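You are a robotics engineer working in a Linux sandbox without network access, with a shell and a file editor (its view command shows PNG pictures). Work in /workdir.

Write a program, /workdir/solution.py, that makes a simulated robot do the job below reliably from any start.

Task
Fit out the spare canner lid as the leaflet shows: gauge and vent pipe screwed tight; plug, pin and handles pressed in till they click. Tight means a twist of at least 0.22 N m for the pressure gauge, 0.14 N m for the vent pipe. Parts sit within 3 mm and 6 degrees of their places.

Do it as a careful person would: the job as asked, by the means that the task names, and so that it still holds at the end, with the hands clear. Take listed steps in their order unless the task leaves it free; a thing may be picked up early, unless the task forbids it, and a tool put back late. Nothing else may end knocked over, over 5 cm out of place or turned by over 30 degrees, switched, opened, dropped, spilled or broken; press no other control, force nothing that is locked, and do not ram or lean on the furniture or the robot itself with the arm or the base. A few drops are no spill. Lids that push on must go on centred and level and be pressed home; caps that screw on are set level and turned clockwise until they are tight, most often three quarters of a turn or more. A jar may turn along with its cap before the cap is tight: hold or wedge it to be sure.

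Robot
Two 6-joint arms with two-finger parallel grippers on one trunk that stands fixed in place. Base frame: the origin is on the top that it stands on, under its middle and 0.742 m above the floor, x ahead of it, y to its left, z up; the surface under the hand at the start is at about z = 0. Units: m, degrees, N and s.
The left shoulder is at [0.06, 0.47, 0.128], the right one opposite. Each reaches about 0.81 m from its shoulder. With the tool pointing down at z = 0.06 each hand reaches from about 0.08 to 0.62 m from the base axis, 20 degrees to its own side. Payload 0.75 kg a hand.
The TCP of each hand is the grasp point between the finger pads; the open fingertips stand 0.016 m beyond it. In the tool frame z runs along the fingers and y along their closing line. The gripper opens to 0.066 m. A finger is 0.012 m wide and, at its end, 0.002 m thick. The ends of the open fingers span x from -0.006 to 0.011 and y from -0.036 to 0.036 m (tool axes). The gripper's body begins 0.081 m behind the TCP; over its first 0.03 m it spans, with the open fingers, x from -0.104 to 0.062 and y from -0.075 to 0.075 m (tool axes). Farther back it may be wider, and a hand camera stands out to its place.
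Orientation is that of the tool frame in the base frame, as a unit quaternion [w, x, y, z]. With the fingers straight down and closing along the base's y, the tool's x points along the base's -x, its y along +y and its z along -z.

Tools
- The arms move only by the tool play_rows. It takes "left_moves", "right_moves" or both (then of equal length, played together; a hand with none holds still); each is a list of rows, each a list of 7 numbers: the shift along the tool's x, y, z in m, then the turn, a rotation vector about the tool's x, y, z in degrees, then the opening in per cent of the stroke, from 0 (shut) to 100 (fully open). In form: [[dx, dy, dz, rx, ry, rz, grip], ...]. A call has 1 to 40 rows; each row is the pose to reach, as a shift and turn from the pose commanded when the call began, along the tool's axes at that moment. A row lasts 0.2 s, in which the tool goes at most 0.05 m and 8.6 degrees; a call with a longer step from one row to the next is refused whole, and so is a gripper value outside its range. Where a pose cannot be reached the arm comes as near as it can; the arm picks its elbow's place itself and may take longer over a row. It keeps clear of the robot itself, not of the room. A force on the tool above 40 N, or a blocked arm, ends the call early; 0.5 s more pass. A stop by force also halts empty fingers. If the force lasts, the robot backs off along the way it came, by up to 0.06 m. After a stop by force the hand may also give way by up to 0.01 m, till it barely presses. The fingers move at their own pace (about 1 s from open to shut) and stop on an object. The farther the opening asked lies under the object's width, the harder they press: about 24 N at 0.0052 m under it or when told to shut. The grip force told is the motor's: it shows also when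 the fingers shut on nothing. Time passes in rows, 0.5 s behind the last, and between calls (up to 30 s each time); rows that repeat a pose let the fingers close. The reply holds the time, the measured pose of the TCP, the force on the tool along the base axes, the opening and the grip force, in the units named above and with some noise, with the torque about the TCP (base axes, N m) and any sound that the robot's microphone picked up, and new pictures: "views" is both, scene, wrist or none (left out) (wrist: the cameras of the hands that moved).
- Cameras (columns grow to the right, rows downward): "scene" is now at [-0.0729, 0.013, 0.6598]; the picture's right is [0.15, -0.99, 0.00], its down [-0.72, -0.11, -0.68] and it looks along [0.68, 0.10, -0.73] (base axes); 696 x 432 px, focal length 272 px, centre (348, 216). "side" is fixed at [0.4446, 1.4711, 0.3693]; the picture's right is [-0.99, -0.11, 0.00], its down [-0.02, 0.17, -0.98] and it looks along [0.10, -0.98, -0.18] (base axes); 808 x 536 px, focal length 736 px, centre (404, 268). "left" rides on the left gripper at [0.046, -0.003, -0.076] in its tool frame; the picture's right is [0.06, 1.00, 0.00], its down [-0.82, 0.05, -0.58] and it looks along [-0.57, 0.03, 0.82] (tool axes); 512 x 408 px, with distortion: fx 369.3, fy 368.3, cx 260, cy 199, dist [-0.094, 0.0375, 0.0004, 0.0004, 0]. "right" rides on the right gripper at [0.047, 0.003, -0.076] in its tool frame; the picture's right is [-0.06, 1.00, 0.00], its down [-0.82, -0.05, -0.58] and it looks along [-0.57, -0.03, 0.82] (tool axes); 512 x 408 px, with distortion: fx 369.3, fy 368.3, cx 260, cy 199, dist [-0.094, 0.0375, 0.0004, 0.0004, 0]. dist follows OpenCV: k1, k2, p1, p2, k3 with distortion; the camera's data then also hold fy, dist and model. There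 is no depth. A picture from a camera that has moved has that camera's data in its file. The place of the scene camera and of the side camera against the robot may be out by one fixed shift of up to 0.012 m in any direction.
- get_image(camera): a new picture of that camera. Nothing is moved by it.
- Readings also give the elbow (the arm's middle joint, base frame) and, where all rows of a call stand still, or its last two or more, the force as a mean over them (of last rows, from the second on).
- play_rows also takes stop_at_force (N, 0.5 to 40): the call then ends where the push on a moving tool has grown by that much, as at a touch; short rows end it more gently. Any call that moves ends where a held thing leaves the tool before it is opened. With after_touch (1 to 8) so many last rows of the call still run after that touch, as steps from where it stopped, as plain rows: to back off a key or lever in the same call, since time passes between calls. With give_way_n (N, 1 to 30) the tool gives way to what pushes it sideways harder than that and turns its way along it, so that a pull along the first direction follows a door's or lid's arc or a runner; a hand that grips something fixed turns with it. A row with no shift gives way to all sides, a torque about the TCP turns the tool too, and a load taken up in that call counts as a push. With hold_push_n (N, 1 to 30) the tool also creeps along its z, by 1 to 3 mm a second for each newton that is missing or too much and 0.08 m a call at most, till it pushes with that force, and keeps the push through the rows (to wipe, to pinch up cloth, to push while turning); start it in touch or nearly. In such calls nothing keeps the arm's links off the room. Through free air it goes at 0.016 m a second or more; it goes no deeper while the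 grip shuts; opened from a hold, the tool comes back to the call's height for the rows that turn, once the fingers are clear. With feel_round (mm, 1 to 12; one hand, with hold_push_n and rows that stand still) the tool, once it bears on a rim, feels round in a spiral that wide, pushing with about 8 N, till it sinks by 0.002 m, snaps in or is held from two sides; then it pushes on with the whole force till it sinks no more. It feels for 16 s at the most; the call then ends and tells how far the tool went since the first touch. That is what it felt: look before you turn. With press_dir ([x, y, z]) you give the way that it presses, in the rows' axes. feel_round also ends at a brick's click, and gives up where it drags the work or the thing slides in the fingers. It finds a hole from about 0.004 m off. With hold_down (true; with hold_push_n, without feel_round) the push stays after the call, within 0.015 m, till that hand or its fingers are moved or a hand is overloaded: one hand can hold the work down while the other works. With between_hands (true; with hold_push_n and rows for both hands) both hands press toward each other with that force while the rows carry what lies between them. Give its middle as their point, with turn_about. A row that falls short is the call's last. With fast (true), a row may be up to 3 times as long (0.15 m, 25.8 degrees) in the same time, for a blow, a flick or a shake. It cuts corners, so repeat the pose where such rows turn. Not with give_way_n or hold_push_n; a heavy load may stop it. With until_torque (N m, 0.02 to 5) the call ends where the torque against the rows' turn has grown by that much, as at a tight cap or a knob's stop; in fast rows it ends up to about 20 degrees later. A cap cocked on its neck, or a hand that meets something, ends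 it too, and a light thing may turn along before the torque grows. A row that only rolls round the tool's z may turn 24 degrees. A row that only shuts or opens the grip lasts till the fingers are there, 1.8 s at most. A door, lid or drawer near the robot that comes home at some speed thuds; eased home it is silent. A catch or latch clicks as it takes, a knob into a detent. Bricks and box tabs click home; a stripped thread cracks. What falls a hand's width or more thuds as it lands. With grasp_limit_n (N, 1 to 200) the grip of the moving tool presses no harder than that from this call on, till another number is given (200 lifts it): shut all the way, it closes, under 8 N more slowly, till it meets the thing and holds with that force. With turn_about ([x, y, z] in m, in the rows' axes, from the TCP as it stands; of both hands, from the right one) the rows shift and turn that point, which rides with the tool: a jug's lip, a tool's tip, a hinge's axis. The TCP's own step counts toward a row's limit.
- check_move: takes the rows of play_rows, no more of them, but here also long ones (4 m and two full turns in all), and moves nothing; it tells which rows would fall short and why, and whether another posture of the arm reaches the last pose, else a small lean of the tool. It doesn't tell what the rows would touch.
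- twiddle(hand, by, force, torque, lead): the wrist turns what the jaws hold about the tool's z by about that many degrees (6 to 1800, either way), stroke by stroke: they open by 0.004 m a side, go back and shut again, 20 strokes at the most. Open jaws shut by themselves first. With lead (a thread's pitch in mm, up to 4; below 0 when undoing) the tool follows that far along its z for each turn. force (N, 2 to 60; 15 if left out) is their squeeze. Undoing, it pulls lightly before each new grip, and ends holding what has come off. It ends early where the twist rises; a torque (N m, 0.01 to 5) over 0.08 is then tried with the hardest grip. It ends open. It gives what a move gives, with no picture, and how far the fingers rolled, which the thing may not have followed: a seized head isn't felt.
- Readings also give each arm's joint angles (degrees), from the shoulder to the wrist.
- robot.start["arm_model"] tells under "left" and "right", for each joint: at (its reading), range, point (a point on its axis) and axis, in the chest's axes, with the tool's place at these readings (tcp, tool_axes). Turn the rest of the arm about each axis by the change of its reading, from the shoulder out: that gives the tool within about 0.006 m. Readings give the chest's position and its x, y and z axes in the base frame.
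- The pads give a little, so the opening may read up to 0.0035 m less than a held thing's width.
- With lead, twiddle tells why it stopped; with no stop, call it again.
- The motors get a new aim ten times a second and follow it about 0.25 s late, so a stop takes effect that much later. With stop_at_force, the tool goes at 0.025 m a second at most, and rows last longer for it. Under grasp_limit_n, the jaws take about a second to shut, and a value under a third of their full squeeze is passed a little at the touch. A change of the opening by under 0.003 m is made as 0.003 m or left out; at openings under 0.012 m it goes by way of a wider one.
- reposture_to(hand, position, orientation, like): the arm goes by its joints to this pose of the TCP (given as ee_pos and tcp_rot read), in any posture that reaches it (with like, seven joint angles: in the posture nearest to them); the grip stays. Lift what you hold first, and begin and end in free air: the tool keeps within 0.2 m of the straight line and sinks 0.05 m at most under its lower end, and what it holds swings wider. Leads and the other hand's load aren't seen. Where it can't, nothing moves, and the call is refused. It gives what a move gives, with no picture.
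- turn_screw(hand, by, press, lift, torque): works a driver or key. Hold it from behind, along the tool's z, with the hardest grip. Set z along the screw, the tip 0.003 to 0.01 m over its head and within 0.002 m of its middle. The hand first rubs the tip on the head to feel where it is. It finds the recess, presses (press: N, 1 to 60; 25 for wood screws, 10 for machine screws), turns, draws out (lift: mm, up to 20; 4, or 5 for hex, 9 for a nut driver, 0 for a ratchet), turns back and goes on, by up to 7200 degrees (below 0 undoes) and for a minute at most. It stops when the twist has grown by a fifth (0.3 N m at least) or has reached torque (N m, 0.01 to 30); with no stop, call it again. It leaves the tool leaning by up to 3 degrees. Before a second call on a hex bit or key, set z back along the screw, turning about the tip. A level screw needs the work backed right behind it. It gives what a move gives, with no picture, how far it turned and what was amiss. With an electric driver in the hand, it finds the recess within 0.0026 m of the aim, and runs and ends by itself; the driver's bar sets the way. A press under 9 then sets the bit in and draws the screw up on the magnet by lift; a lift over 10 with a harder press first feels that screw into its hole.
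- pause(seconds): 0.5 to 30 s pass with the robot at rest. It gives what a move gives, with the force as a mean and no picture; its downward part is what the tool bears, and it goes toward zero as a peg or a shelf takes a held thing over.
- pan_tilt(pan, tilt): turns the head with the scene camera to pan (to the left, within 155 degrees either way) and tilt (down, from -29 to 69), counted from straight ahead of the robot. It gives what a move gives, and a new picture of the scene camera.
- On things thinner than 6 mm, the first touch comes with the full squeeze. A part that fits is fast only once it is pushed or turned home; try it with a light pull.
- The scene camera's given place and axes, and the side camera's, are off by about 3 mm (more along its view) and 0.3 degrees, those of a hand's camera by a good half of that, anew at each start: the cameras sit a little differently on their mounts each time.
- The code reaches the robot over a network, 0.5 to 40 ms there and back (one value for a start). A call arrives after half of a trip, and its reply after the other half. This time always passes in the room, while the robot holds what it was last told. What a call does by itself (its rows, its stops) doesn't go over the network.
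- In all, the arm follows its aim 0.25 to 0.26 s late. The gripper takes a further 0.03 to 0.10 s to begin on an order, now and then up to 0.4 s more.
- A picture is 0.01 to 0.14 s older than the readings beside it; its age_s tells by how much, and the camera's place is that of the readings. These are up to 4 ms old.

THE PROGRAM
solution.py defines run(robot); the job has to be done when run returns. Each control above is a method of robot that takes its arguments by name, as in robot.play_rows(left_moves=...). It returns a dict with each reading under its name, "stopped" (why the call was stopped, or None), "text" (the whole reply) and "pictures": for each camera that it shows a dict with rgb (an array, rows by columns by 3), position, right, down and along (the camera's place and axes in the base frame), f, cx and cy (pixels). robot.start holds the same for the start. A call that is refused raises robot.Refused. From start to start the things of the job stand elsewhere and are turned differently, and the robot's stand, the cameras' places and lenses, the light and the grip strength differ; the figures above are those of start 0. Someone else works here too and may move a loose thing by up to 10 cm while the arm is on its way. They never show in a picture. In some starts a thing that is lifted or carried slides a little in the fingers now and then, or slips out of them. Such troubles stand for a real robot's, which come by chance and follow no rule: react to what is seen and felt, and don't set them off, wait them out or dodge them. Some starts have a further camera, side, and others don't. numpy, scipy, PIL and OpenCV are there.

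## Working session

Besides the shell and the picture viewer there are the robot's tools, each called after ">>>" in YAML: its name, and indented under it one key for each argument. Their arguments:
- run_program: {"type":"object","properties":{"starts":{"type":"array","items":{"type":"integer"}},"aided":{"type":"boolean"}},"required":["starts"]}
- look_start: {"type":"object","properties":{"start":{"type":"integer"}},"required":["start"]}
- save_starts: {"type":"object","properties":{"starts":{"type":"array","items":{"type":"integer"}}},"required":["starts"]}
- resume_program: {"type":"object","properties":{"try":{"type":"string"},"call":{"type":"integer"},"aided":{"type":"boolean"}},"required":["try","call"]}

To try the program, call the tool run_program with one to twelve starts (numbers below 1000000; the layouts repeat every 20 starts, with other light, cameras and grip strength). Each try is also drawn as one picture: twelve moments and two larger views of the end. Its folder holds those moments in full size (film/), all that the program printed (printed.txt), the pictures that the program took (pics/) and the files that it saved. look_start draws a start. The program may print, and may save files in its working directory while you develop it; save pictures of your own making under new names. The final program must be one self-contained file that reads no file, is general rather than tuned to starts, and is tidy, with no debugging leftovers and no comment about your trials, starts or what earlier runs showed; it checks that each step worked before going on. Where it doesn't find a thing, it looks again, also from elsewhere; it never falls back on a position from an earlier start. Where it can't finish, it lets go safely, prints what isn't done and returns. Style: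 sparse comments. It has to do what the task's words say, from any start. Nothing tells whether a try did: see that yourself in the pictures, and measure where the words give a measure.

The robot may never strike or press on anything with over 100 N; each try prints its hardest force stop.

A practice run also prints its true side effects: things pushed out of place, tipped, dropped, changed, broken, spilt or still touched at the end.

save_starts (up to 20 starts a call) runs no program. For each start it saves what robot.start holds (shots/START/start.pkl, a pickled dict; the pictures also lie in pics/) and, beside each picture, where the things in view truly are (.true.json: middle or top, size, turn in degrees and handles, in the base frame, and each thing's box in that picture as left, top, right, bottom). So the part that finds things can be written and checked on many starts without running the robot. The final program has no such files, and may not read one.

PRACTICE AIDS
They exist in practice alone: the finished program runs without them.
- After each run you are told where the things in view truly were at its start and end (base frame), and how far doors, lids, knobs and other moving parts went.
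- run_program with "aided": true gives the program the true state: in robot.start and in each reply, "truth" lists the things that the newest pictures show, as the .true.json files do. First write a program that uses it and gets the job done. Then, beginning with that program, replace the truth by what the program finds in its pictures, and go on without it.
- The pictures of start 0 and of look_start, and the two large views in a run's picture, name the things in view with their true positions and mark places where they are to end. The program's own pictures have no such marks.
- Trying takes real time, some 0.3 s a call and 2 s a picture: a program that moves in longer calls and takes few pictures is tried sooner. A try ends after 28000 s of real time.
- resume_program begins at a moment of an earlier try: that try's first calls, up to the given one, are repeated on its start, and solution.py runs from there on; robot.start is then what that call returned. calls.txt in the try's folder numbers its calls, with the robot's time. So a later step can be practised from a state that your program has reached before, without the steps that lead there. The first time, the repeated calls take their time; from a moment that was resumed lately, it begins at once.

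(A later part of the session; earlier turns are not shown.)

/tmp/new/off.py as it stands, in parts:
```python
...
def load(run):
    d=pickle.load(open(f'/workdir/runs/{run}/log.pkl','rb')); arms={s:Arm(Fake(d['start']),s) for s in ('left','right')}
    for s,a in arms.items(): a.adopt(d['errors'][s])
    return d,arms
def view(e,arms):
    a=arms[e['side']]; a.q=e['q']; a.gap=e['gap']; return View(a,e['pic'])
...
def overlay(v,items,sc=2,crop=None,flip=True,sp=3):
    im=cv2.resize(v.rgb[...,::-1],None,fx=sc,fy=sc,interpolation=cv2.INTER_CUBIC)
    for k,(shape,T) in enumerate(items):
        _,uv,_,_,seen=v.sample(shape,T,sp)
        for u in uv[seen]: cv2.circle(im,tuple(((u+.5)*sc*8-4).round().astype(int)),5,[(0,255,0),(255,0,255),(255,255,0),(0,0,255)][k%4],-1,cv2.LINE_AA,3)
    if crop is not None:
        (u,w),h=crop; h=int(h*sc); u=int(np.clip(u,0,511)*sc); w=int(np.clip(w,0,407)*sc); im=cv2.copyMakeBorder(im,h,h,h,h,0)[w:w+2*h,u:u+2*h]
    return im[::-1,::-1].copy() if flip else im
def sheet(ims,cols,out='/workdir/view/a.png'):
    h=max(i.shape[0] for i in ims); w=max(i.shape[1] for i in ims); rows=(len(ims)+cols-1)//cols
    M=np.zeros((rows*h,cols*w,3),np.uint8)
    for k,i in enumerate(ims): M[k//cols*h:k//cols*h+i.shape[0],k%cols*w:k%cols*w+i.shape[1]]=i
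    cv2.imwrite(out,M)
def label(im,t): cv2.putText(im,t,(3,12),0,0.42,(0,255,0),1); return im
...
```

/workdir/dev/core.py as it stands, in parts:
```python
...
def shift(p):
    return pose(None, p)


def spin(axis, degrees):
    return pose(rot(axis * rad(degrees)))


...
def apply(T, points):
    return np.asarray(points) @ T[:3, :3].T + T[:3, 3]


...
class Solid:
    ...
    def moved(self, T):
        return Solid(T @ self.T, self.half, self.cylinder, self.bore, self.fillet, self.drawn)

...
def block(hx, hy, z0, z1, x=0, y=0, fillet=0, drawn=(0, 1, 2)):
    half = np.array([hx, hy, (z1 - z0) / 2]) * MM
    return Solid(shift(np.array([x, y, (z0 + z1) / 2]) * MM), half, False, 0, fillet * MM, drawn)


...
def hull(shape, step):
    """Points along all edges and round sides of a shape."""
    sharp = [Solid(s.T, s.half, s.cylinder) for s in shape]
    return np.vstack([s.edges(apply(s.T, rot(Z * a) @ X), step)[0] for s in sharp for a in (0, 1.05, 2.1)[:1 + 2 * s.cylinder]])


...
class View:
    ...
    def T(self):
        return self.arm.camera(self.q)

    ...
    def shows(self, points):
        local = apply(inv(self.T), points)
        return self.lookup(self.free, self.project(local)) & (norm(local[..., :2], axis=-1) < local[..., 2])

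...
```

View /workdir/view/a.png

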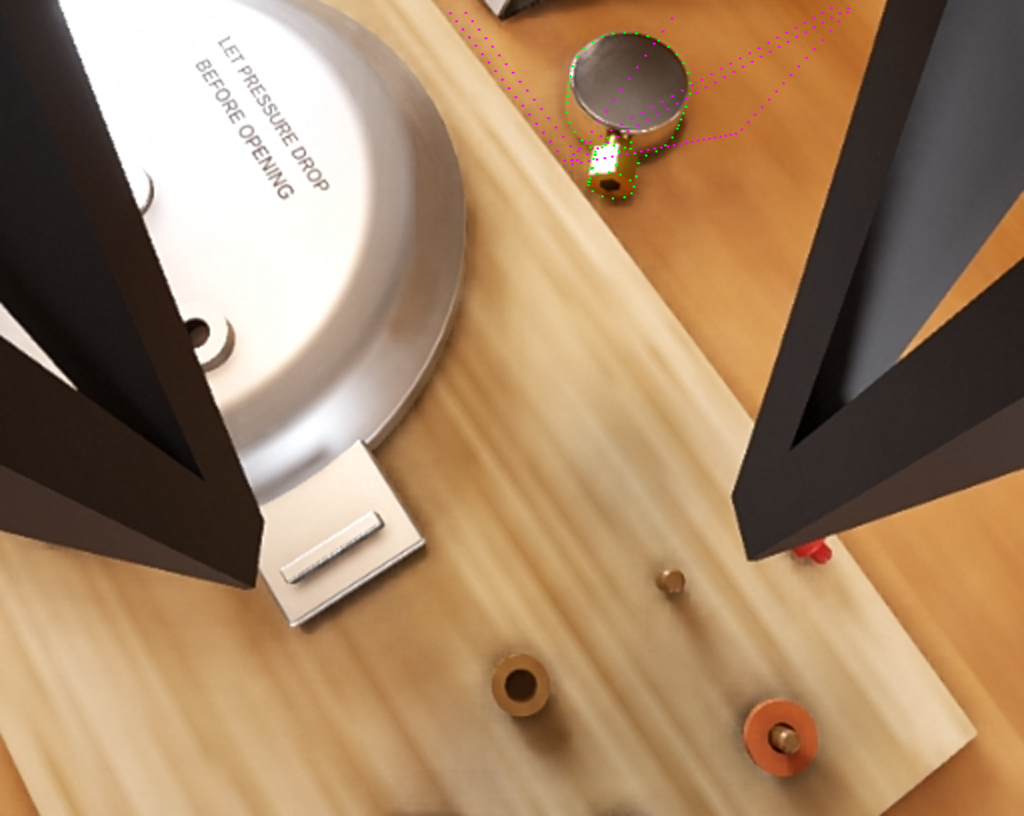

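```bash
cd /workdir && cat > /tmp/l.py <<'EOF'
import sys; sys.path.insert(0,'/workdir/dev')
from off import *
from d2 import runs
ims=[]
for run in runs:
    d,arms=load(run); T={t['name']:t for t in d['start']['truth']}
    if 'canner leaflet' not in T: continue
    c=np.array(T['canner leaflet']['centre'])-T['spare canner lid']['centre']; print(run,c,T['canner leaflet']['yaw'],T['canner leaflet']['size'])
    P=shift((c[0],c[1],0))@spin(Z,T['canner leaflet']['yaw']+90)
    shape=[block(1.5,210,0,304,x=1.5).moved(shift((-.0965,0,.002))@spin(Y,30))]
    corner=apply(P,(-.09,-.21,.02))
    best=None
    for e in d['log']:
        if 'pic' in e:
            v=view(e,arms); n=v.shows(apply(P,hull(shape,.01))).sum()
            if v.shows(corner) and (best is None or n>best[0]): best=n,v,e['tag']+e['side']
    if best and len(ims)<6: ims.append(label(overlay(best[1],[(shape,P)],1,sp=8),run+best[2]))
sheet(ims,3)
EOF
python3 /tmp/l.py
```

```text
031_start21 [0.291 0.23  0.091] -89.0 [0.42, 0.193, 0.265]
031_start22 [0.293 0.204 0.091] -90.0 [0.42, 0.193, 0.265]
031_start23 [0.28  0.22  0.091] -90.0 [0.42, 0.193, 0.265]
031_start25 [0.287 0.182 0.091] -90.0 [0.42, 0.193, 0.265]
031_start26 [0.291 0.204 0.091] -91.0 [0.42, 0.193, 0.265]
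031_start27 [0.282 0.232 0.091] -90.0 [0.42, 0.193, 0.265]
031_start28 [0.291 0.237 0.091] -90.0 [0.42, 0.193, 0.265]
031_start29 [0.28  0.22  0.091] -90.0 [0.42, 0.193, 0.265]
032_start31 [0.28  0.22  0.091] -90.0 [0.42, 0.193, 0.265]
032_start32 [0.287 0.259 0.091] -90.0 [0.42, 0.193, 0.265]
032_start33 [0.288 0.183 0.091] -90.0 [0.42, 0.193, 0.265]
032_start34 [0.288 0.199 0.091] -88.0 [0.42, 0.193, 0.265]
032_start35 [0.293 0.216 0.091] -90.0 [0.42, 0.193, 0.265]
032_start36 [0.286 0.19  0.091] -92.0 [0.42, 0.193, 0.265]
032_start37 [0.285 0.188 0.091] -89.0 [0.42, 0.193, 0.265]
032_start38 [0.28  0.22  0.091] -90.0 [0.42, 0.193, 0.265]
032_start39 [0.291 0.236 0.091] -90.0 [0.42, 0.193, 0.265]
032_start40 [0.287 0.205 0.091] -91.0 [0.42, 0.193, 0.265]
032_start44 [0.28  0.22  0.091] -90.0 [0.42, 0.193, 0.265]
```

View /workdir/view/a.png

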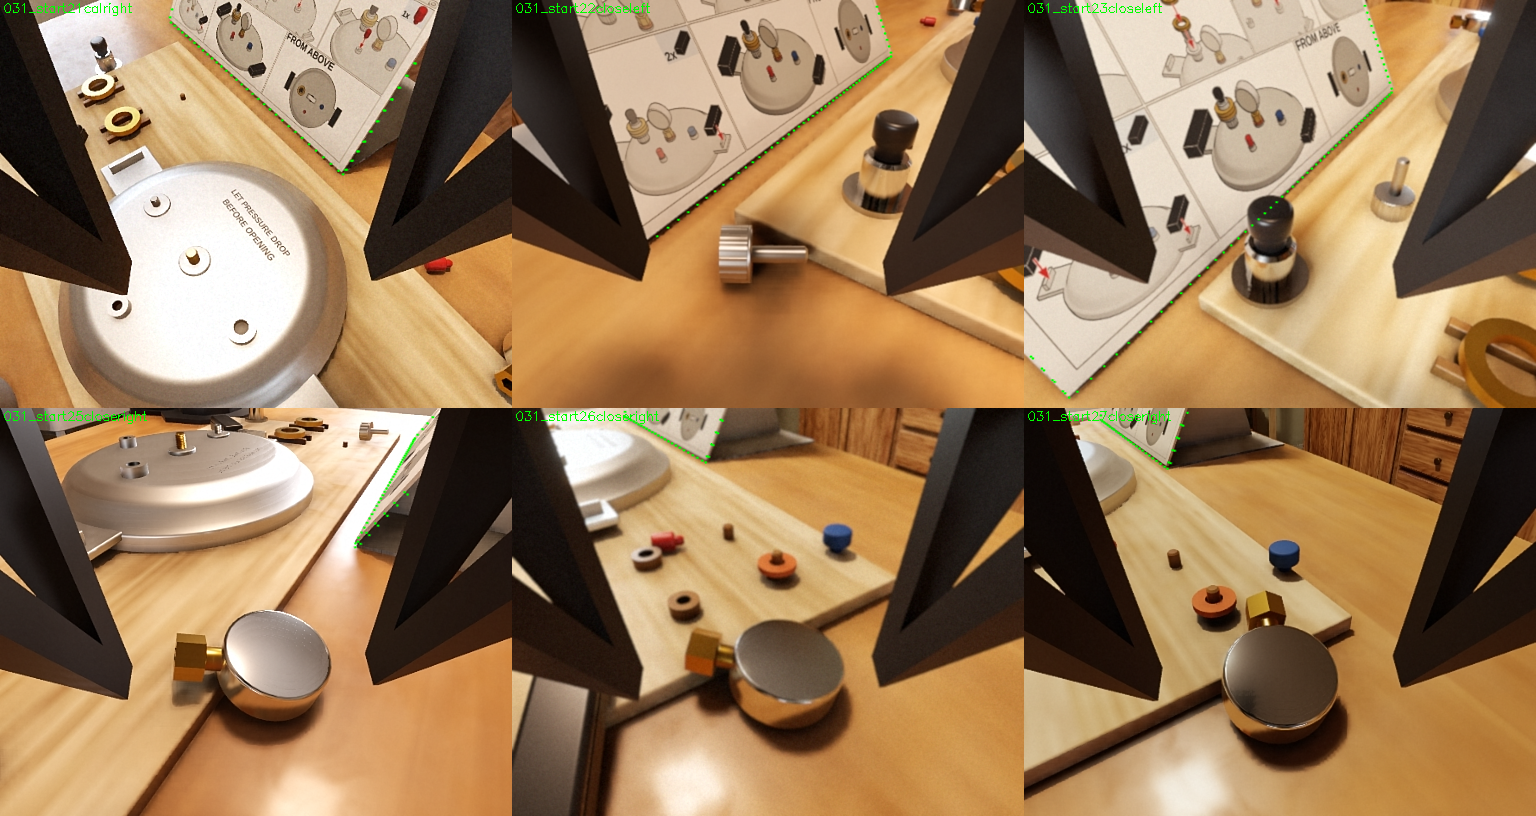

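```bash
cd /workdir; wc -l src/*.py dev/*.py; cat dev/mk.sh dev/main.py dev/ed.py dev/logger.py; cat src/a_math.py src/b_shapes.py
```

```text
    97 src/a_math.py
   217 src/b_shapes.py
   292 src/c_vision.py
   265 src/d_arm.py
   253 src/e_plan.py
   501 src/f_job.py
    54 dev/ba.py
    34 dev/c1.py
    48 dev/c3.py
    28 dev/c4.py
    21 dev/c5.py
    28 dev/c6.py
    15 dev/c7.py
    19 dev/cm1.py
    14 dev/cm2.py
  1686 dev/core.py
    16 dev/crop.py
    21 dev/d1.py
    52 dev/d2.py
    10 dev/d3.py
    16 dev/d4.py
    15 dev/d5.py
    12 dev/d6.py
    31 dev/d7.py
     9 dev/d8.py
    19 dev/d9.py
    54 dev/dims.py
    31 dev/dims2.py
     6 dev/ed.py
    11 dev/f1.py
    21 dev/f2.py
    49 dev/fg.py
    91 dev/g.py
    30 dev/k1.py
    24 dev/k2.py
    73 dev/kin.py
     9 dev/lf.py
    42 dev/lib0.py
    61 dev/logger.py
    11 dev/m1.py
     5 dev/m2.py
     5 dev/main.py
    15 dev/mont.py
    36 dev/off.py
    27 dev/p1.py
    28 dev/p2.py
     4 dev/q.py
    11 dev/q2.py
    10 dev/q3.py
     8 dev/res.py
    44 dev/t1.py
    13 dev/t10.py
    12 dev/t11.py
    16 dev/t12.py
    13 dev/t13.py
    21 dev/t14.py
    14 dev/t2.py
     8 dev/t3.py
    19 dev/t4.py
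    18 dev/t5.py
     9 dev/t6.py
    12 dev/t7.py
    11 dev/t8.py
     8 dev/t9.py
     7 dev/tr.py
     4 dev/v1.py
    12 dev/v2.py
     8 dev/v3.py
    14 dev/v4.py
     7 dev/v5.py
    13 dev/v6.py
    33 dev/x.py
  4751 total
#!/bin/bash
cd /workdir; cat src/[a-y]_*.py dev/logger.py > dev/core.py; cat dev/core.py "$@" > solution.py; python3 -c "import ast;ast.parse(open('solution.py').read())"
def run(robot):
    robot=Counting(robot); job=Job(robot); seed_lid(robot)
    try: job.run(); [job.park(a) for a in job.arms.values()]; say('ALL DONE')
    except (Lost,Trouble) as e: say('GAVE UP',e)
    finally: save_log(job.arms,robot.start)
def sub(f,a,b,n=1):
    f='/workdir/'+(f if '/' in f else {'a':'src/a_math.py','b':'src/b_shapes.py','c':'src/c_vision.py','d':'src/d_arm.py','e':'src/e_plan.py','f':'src/f_job.py'}[f])
    s=open(f).read(); assert s.count(a)>=1,(f,a); assert n==0 or s.count(a)==1,('many',a); open(f,'w').write(s.replace(a,b))
def cut(f,a,b,new):
    f='/workdir/'+(f if '/' in f else {'a':'src/a_math.py','b':'src/b_shapes.py','c':'src/c_vision.py','d':'src/d_arm.py','e':'src/e_plan.py','f':'src/f_job.py'}[f])
    s=open(f).read(); assert s.count(a)==1,(s.count(a),a); i=s.index(a); j=s.index(b,i) if b else len(s); open(f,'w').write(s[:i]+new+s[j:])
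import pickle,time as _time
LOG=[]; CALLS=[0]; TRUTH={}; T0=_time.time()
np.set_printoptions(suppress=True,linewidth=250,precision=3)
def note(tag,**kw): LOG.append(dict(tag=tag,call=CALLS[0],**kw))
def note_view(tag,v,**kw):
    a=v.arm; p=a.reply['pictures'][a.side]
    note(tag,side=a.side,q=v.q,gap=v.gap,pic=p,truth=a.reply.get('truth'),errors=a.errors.copy(),t=a.reply['time_s'],**kw)
def fmt(x):
    if isinstance(x,np.ndarray) and x.shape==(4,4): return '['+' '.join('%.1f'%v for v in untwist(x)*[1e3,1e3,1e3,57.3,57.3,57.3])+']'
    if isinstance(x,np.ndarray): return '('+' '.join('%.2f'%v for v in x.ravel())+')'
    if isinstance(x,float): return '%.2f'%x
    return str(x)
def say(*a): print('%d|%.0f'%(CALLS[0],_time.time()-T0),*map(fmt,a),flush=True)
NAMES={'washer':'gauge washer','gauge':'pressure gauge','vent pipe':'vent pipe','weight':'regulator weight','ring':'weight ring','plug':'safety plug','pin':'lock pin','handle':'lid handle'}
def truth_of(arm,part,T):
    c=apply(T,part.kind.middle); ts=[t for t in arm.reply.get('truth') or [] if t['name']==NAMES[part.kind.name]]
    if not ts or 'lid' not in TRUTH: return ''
    t=min(ts,key=lambda t:norm(t['centre']-TRUTH['lid']-c)); return 'true-est %s tilt %s/%.1f yaw %s'%(fmt((t['centre']-TRUTH['lid']-c)*1e3),t['tilt'],angle(T[:3,2],Z),t['yaw'])
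class Counting:
    def __init__(s,r): s.r=r; s.start=r.start; s.Refused=r.Refused
    def __getattr__(s,n):
        f=getattr(s.r,n)
        def g(*a,**k):
            CALLS[0]+=1; r=f(*a,**k)
            if isinstance(r,dict):
                if r.get('stopped'): say('  STOPPED',r['stopped'])
                for key in r:
                    if 'sound' in key or 'heard' in key: say('  SOUND',key,r[key])
            return r
        return g
def freeze(job):
    return dict(arms={s:{k:(v if k!='reply' else {a:b for a,b in v.items() if a!='pictures'}) for k,v in a.__dict__.items() if k not in('robot','sight')} for s,a in job.arms.items()},
      parts=[{k:v for k,v in p.__dict__.items() if k not in('kind','views','grasp')} for p in job.parts],truth=dict(TRUTH),call=CALLS[0],
      job={k:v for k,v in job.__dict__.items() if isinstance(v,np.ndarray)})
MARKS={}
def mark(job,name): MARKS[name]=pickle.loads(pickle.dumps(freeze(job))); say('MARK',name)
def thaw(robot,run,name):
    d=pickle.load(open(f'/workdir/runs/{run}/log.pkl','rb')); m=d['marks'][name]; now=robot.start; robot.start=d['start']; job=Job(robot)
    for s,a in job.arms.items(): a.sight=View(a,d['start']['pictures'][s]); a.__dict__.update(m['arms'][s])
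    for p,v in zip(job.parts,m['parts']): p.__dict__.update(v)
    job.__dict__.update(m.get('job',{})); TRUTH.update(m['truth']); CALLS[0]=m['call']; return job
def save_log(arms,start):
    pickle.dump(dict(log=LOG,start=start,errors={s:a.errors for s,a in arms.items()},marks=MARKS,trace=TRACE),open('log.pkl','wb'))
def seed_truth(job,robot):
    tr={}
    for t in robot.start['truth']: tr.setdefault(t['name'],[]).append(np.array(t['centre']))
    TRUTH['lid']=lid=tr['spare canner lid'][0]*[1,1,0]
    for p in job.parts:
        cs=tr.get(NAMES[p.kind.name],[])
        if p.kind is HANDLE: cs[:]=sorted(cs,key=lambda c:c[1]*(1 if p.side=='right' else -1))
        if cs: p.centre=cs.pop(0)-lid; p.T=shift(p.centre-p.kind.middle)
TRACE=[]
_play=Arm.play
def _traced(self,aims,**o):
    a0=self.aim.copy()
    try: return _play(self,aims,**o)
    finally: TRACE.append(dict(call=CALLS[0],side=self.side,a0=a0,a1=np.array(aims[-1]),q=self.q.copy(),F=self.force.copy(),M=self.torque,gap=self.gap,t=self.reply['time_s'],o=list(o),wind=self.wind.copy(),tool=self.tool(),n=len(aims)))
Arm.play=_traced
def seed_lid(robot):
    for t in robot.start.get('truth') or []:
        if t['name']=='spare canner lid': TRUTH['lid']=np.array(t['centre'])*[1,1,0]
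"""Fit out the spare canner lid: washer, gauge, vent pipe, weight, rings, plug, pin, handles.

All poses are 4 x 4 matrices in the lid's frame (origin on the table under the lid's middle).
Both arms are calibrated against the lid with their own cameras; parts are found by fitting
edge models to the pictures.
"""
import copy
import itertools
import operator

import cv2
import numpy as np
from scipy.spatial.transform import Rotation

X, Y, Z = np.eye(3)
MM = 0.001
rad, deg, norm, by_cost = np.radians, np.degrees, np.linalg.norm, operator.itemgetter(0)


def rot(v):
    return cv2.Rodrigues(np.asarray(v, float))[0]


def rotvec(R):
    return Rotation.from_matrix(R).as_rotvec()


def pose(R=None, p=(0, 0, 0)):
    T = np.eye(4)
    if R is not None:
        T[:3, :3] = R
    T[:3, 3] = p
    return T


def shift(p):
    return pose(None, p)


def spin(axis, degrees):
    return pose(rot(axis * rad(degrees)))


def inv(T):
    return pose(T[:3, :3].T, -T[:3, :3].T @ T[:3, 3])


def apply(T, points):
    return np.asarray(points) @ T[:3, :3].T + T[:3, 3]


def apply_all(poses, points):
    return points @ poses[:, :3, :3].transpose(0, 2, 1) + poses[:, None, :3, 3]


def twist(x):
    return pose(rot(x[3:]), x[:3])


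def untwist(T):
    return np.r_[T[:3, 3], rotvec(T[:3, :3])]


def unit(v):
    return v / np.maximum(norm(v, axis=-1, keepdims=True), 1e-12)


def angle(a, b):
    return deg(np.arccos(np.clip(unit(a) @ unit(b), -1, 1)))


def yaw_of(T):
    return deg(np.arctan2(T[1, 0], T[0, 0]))


def turn_onto(a, b):
    return rot(unit(np.cross(a, b) + 1e-9 * np.roll(a, 1)) * rad(angle(a, b)))


def between(A, B, t):
    R = A[:3, :3] @ rot(t * rotvec(A[:3, :3].T @ B[:3, :3]))
    return pose(R, A[:3, 3] + t * (B - A)[:3, 3])


def spread(mm, degrees):
    """Information matrix of a pose known to so many mm and degrees (one value or three each)."""
    return np.diag(np.r_[np.ones(3) * mm * MM, np.ones(3) * rad(degrees)] ** -2.0)


class Trouble(Exception):
    """A step that did not work out, and may be tried again."""


class Lost(Exception):
    """The job cannot go on."""


# ---------------------------------------------------------------- shapes

class Solid:
    """A box, or a cylinder along its own z that may have a bore; edges may be rounded off."""

    def __init__(self, T, half, cylinder, bore=0.0, fillet=0.0, drawn=(0, 1, 2)):
        self.T, self.back, self.half = T, inv(T), np.array(half, float)
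        self.cylinder, self.bore, self.fillet, self.drawn = cylinder, bore, fillet, drawn

    def moved(self, T):
        return Solid(T @ self.T, self.half, self.cylinder, self.bore, self.fillet, self.drawn)

    def edges(self, eye, step):
        """Points and tangents of the sharp edges, and of the contours that the eye sees."""
        h, eye, found = self.half, apply(self.back, eye), []

        def add(points, tangents, first, second, fillet):
            tangents = np.broadcast_to(tangents, points.shape)
            if fillet:
                out = unit(np.cross(tangents, eye - points))
                a, b = (out * first).sum(1), (out * second).sum(1)
                points = points + fillet * (out * np.sign(a + b)[:, None] - first - second)
                points, tangents = points[a * b > 0], tangents[a * b > 0]
            found.append((points, tangents))

        def line(centre, axis):
            n = max(1, round(2 * h[axis] / step))
            return centre + np.outer((np.arange(n) + 0.5) / n * 2 - 1, np.eye(3)[axis] * (h - self.fillet))

        if self.cylinder:
            for r in filter(None, (h[0], self.bore)):
                n = max(8, round(2 * np.pi * r / step))
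                a = (np.arange(n) + 0.5) * 2 * np.pi / n
                out = np.c_[np.cos(a), np.sin(a), np.zeros(n)]
                for end in (-Z, Z):
                    add(r * out + end * h, out[:, [1, 0, 2]] * [-1, 1, 0], out, end, self.fillet * (r == h[0]))
            if norm(eye[:2]) > h[0]:
                for a in np.arctan2(eye[1], eye[0]) + np.arccos(h[0] / norm(eye[:2])) * np.array([-1, 1]):
                    add(line(h * [np.cos(a), np.sin(a), 0], 2), Z, X, Y, 0)
        else:
            for axis, u, v in itertools.product(self.drawn, (-1, 1), (-1, 1)):
                along, first, second = np.roll(np.diag([1.0, u, v]), axis, 1)
                add(line((first + second) * h, axis), along, first, second, self.fillet)
        points, tangents = map(np.vstack, zip(*found))
        return apply(self.T, points), tangents @ self.T[:3, :3].T

    def crossing(self, points, eye):
        """Where the line from each point (0) to the eye (1) enters the solid, and if it does."""
        skin = 0.15 * MM + 0.3 * self.fillet
        p, h = apply(self.back, points), self.half - skin
        d = apply(self.back, eye) - p + 1e-12

        def in_circle(r):
            a, b = (d[:, :2] ** 2).sum(1), (p[:, :2] * d[:, :2]).sum(1)
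            root = np.sqrt(np.maximum(b * b - a * ((p[:, :2] ** 2).sum(1) - r * r), 0))
            return (-b - root) / a, (-b + root) / a

        lo, hi = (-h * np.sign(d) - p) / d, (h * np.sign(d) - p) / d
        if self.cylinder:
            lo[:, :2], hi[:, :2] = (t[:, None] for t in in_circle(h[0]))
        lo, hi = lo.max(1), hi.min(1)
        if self.bore:
            start, end = in_circle(self.bore + skin)
            hi = np.where((start < hi) & (hi < end), start, hi)
        return hi, lo < hi

    def distance(self, points):
        p = np.abs(apply(self.back, points))
        if self.cylinder:
            d = np.stack([np.hypot(p[..., 0], p[..., 1]), p[..., 2]], -1) - self.half[1:]
        else:
            d = p - self.half
        return norm(np.maximum(d, 0), axis=-1) + np.minimum(d.max(-1), 0)


def disc(r, z0, z1, x=0, y=0, bore=0, fillet=0, drawn=(2,)):
    half = np.array([r, r, (z1 - z0) / 2]) * MM
    return Solid(shift(np.array([x, y, (z0 + z1) / 2]) * MM), half, True, bore * MM, fillet * MM, drawn)


def block(hx, hy, z0, z1, x=0, y=0, fillet=0, drawn=(0, 1, 2)):
    half = np.array([hx, hy, (z1 - z0) / 2]) * MM
    return Solid(shift(np.array([x, y, (z0 + z1) / 2]) * MM), half, False, 0, fillet * MM, drawn)


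def placed(shape, T):
    return [solid.moved(T) for solid in shape]


def covered(shape, points, eye):
    hidden = np.zeros(len(points), bool)
    for solid in shape:
        at, hit = solid.crossing(points, eye)
        hidden |= hit & (at > 0)
    return hidden


def outline(shape, eye, step):
    """The edges of a shape that the eye sees: points, tangents, and which lie on its silhouette."""
    points, tangents = map(np.vstack, zip(*(s.edges(eye, step) for s in shape if s.drawn)))
    hidden, inner = np.zeros((2, len(points)), bool)
    for solid in shape:
        at, hit = solid.crossing(points, eye)
        hidden |= hit & (at > 0)
        inner |= hit
    return points[~hidden], tangents[~hidden], ~inner[~hidden]


def hull(shape, step):
    """Points along all edges and round sides of a shape."""
    sharp = [Solid(s.T, s.half, s.cylinder) for s in shape]
    return np.vstack([s.edges(apply(s.T, rot(Z * a) @ X), step)[0] for s in sharp for a in (0, 1.05, 2.1)[:1 + 2 * s.cylinder]])


def clearance(points, margins, shape):
    """How far the points stay clear of the table and of a shape, beyond their margins."""
    least = (points[..., 2] - margins).min()
    low, high = points.reshape(-1, 3).min(0), points.reshape(-1, 3).max(0)
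    for solid in shape:
        centre, extent = solid.T[:3, 3], np.abs(solid.T[:3, :3]) @ solid.half
        if norm(np.maximum(np.maximum(low - centre, centre - high) - extent, 0)) - np.max(margins) < least:
            least = min(least, (solid.distance(points) - margins).min())
    return least


LID = [disc(135, 12, 26), disc(14, 53, 56.4), disc(4.2, 56.4, 71),
       disc(13, 53, 55.3, y=72), disc(3, 55.3, 65.5, y=72),
       disc(12, 53, 61.6, y=-72, bore=5.4), disc(9, 53, 61.6, x=-72, bore=3.9)]
for sign in (1, -1):
    LID += [block(29, 28, 21, 28.2, y=148 * sign), block(19.6, 2.7, 28.2, 40.2, y=160.4 * sign)]
LID += [disc(132 - 6.5 * k, 13, 31 + 5.45 * k, drawn=()) for k in range(5)]
BOARD = [block(160, 360, 0, 12, x=10)]
HOLDERS = [block(30, 3, 12, 20, x=25, y=y + aside) for y in (235, 320) for aside in (-12.5, 12.5)]
HOLDERS += [disc(11, 12, 20, 30, -230), disc(10, 12, 20, 30, -310), disc(4.2, 12, 22, 100, -230),
            disc(9, 12, 20, 100, -310), disc(4.2, 20, 32, 100, -310), disc(3.2, 12, 20, 110, 235)]
LEAFLET = [block(80, 280, 0, 310, x=80).moved(shift((0.178, 0.22, 0)) @ spin(Y, 30)), block(100, 280, 0, 10, x=280, y=220)]


# ---------------------------------------------------------------- parts

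class Kind:
    """A sort of part. Its origin is the middle of its underside, and z points up once it is fitted.

    It is let go at `drop` over its seat, and has to be brought in from `entry` over that (mm).
    A grip is a point, a turn (y is the closing line) and a width; paint tests a pixel's colour.
    """

    def __init__(self, name, shape, grips, rests, entry, drop, finish=None, torque=0.0, turns=None,
                 paint=lambda red, yellow, light: True):
        self.name, self.shape, self.finish, self.torque, self.paint = name, shape, finish, torque, paint
        self.entry, self.drop, self.round = entry * MM, drop * MM, turns is None
        self.hull = hull(shape, 5 * MM)
        self.middle = Z * self.hull[:, 2].max() / 2
        self.radius = norm(self.hull - self.middle, axis=1).max()
        self.grips = [(shift(np.multiply(at, MM)) @ turn, width * MM) for at, turn, width in grips]
        self.rests = [shift(-Z * ((self.hull - self.middle) @ T[2, :3]).min()) @ T @ shift(-self.middle) for T in rests]
        self.alike = [spin(Z, a) for a in range(0, 360, 15 if self.round else 180)]
        self.turns = [T[:3, :3] for T in turns or (
            spin(Z, 137.5 * i) @ spin(Y, deg(np.arccos(1 - i / 110))) for i in np.arange(0.5, 220))]


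def turnings(yaws, pitches, rolls, first=(np.eye(4),)):
    return [spin(Z, a) @ spin(Y, b) @ spin(X, c) @ T for a in yaws for b in pitches for c in rolls for T in first]


LEVEL, ON_SIDE, ON_END = np.eye(4), spin(X, 90), spin(Y, 90)
WASHER = Kind('washer', [disc(13.5, 0, 4, bore=5.5)], [((0, 0, 2), LEVEL, 27), ((0, 0, 3.6), LEVEL, 27)], [LEVEL],
              entry=12.1, drop=2.5, paint=lambda red, yellow, light: (red > 0.2) & (yellow > 0.08))
RING = Kind('ring', [disc(22.5, 0, 7, bore=14)], [((0, 0, 3.5), LEVEL, 45)], [LEVEL], entry=45, drop=1)
VENT = Kind('vent pipe', [disc(13.5, 0, 13.2, bore=4), disc(13.5, 11.8, 14.5, fillet=1.3), disc(3.9, 13, 40, fillet=1.2)],
            [((0, 0, 8), LEVEL, 27)], [LEVEL, ON_END], entry=6.2, drop=4, finish='screw', torque=0.14)
WEIGHT = Kind('weight', [disc(21, 0, 4.1, bore=7.3), disc(12.9, 4.1, 27.6, fillet=1.2),
                         disc(8, 25.6, 39, fillet=1), disc(10.7, 36.1, 50.2, fillet=3.2)],
              [((0, 0, 17), LEVEL, 26)], [LEVEL, spin(Y, 101)], entry=22, drop=0)
PLUG = Kind('plug', [disc(5.3, 0, 10, fillet=2.5), disc(11, 7.2, 19, fillet=1.7)], [((0, 0, 14), LEVEL, 22)],
            [LEVEL, ON_END], entry=6.2, drop=1, finish='press', paint=lambda red, yellow, light: yellow < -0.05)
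PIN = Kind('pin', [disc(4, 0, 11, fillet=3), disc(7.45, 7.3, 25.2, fillet=1.9)], [((0, 0, 17), LEVEL, 15)],
           [ON_END], entry=6.3, drop=1, finish='press', paint=lambda red, yellow, light: (red > 0.28) & (yellow < 0.1))
HANDLE = Kind('handle', [block(45, 14.6, 0, 13.3), block(45, 15, 11.8, 22, fillet=3)],
              [((x, 0, 11), turn, width) for x in (0, -25, 25) for turn, width in ((LEVEL, 30), (ON_SIDE, 22))],
              [LEVEL, ON_END, spin(Y, -90)], entry=11, drop=1, finish='press',
              turns=turnings(range(0, 180, 10), (-26, -13, 0, 13, 26), (-16, 0, 16), (LEVEL, ON_SIDE))
              + turnings(range(0, 180, 12), [90], [0]), paint=lambda red, yellow, light: (light < 0.8) & (yellow < 0.12))
GAUGE = Kind('gauge', [block(10, 5.77, 0, 14.1, drawn=(1, 2)).moved(spin(Z, a)) for a in (0, 60, 120)]
             + [disc(5.9, 14.1, 23.2), disc(27.9, -11.2, 11.2, fillet=1.8).moved(shift(Z * 50 * MM) @ ON_SIDE)],
             [((0, 0, 50), spin(Y, a) @ spin(Z, 90), 56) for a in (0, -30, 30, -55, 55)] + [((0, 0, 58), LEVEL, 22.4)], [ON_SIDE],
             entry=6.6, drop=4, finish='screw', torque=0.22,
             turns=turnings(range(0, 360, 12), (-14, 0, 14), (76, 90, 104)) + turnings(range(0, 180, 12), [0], [0]))
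GAUGE_HEADING, GAUGE_WIND_UP = -90, 7
WEIGHT_SHOULDER = 27.6 * MM
CLEAREST_FIRST = [WASHER, RING, PLUG, PIN, WEIGHT, HANDLE, GAUGE, VENT]


class Part:
    """One part: its seat on the lid, the holder where it is kept, and what is known of it so far."""

    def __init__(self, kind, side, seat, holder=None):
        self.kind, self.side, self.seat = kind, side, shift(np.multiply(seat, MM))
        self.holder = [np.multiply(holder, MM)] if holder else []
        self.T, self.in_hand, self.grasp, self.taken_at = None, None, None, None
        self.leads, self.views, self.tried, self.clicks = [], [], [], 0
        self.placed = self.caught = self.done = False

    def middle(self):
        return apply(self.T, self.kind.middle)

    def solids(self):
        return [] if self.T is None else placed(self.kind.shape, self.T)


def tidy(kind, T):
    """The same pose of a round part, turned about its axis so that its y is level."""
    if kind in (WASHER, RING) and T[2, 2] < 0:
        T = T @ shift(2 * kind.middle) @ spin(X, 180)
    return T @ spin(Z, deg(np.arctan2(T[2, 1], T[2, 0]))) if kind.round else T
```

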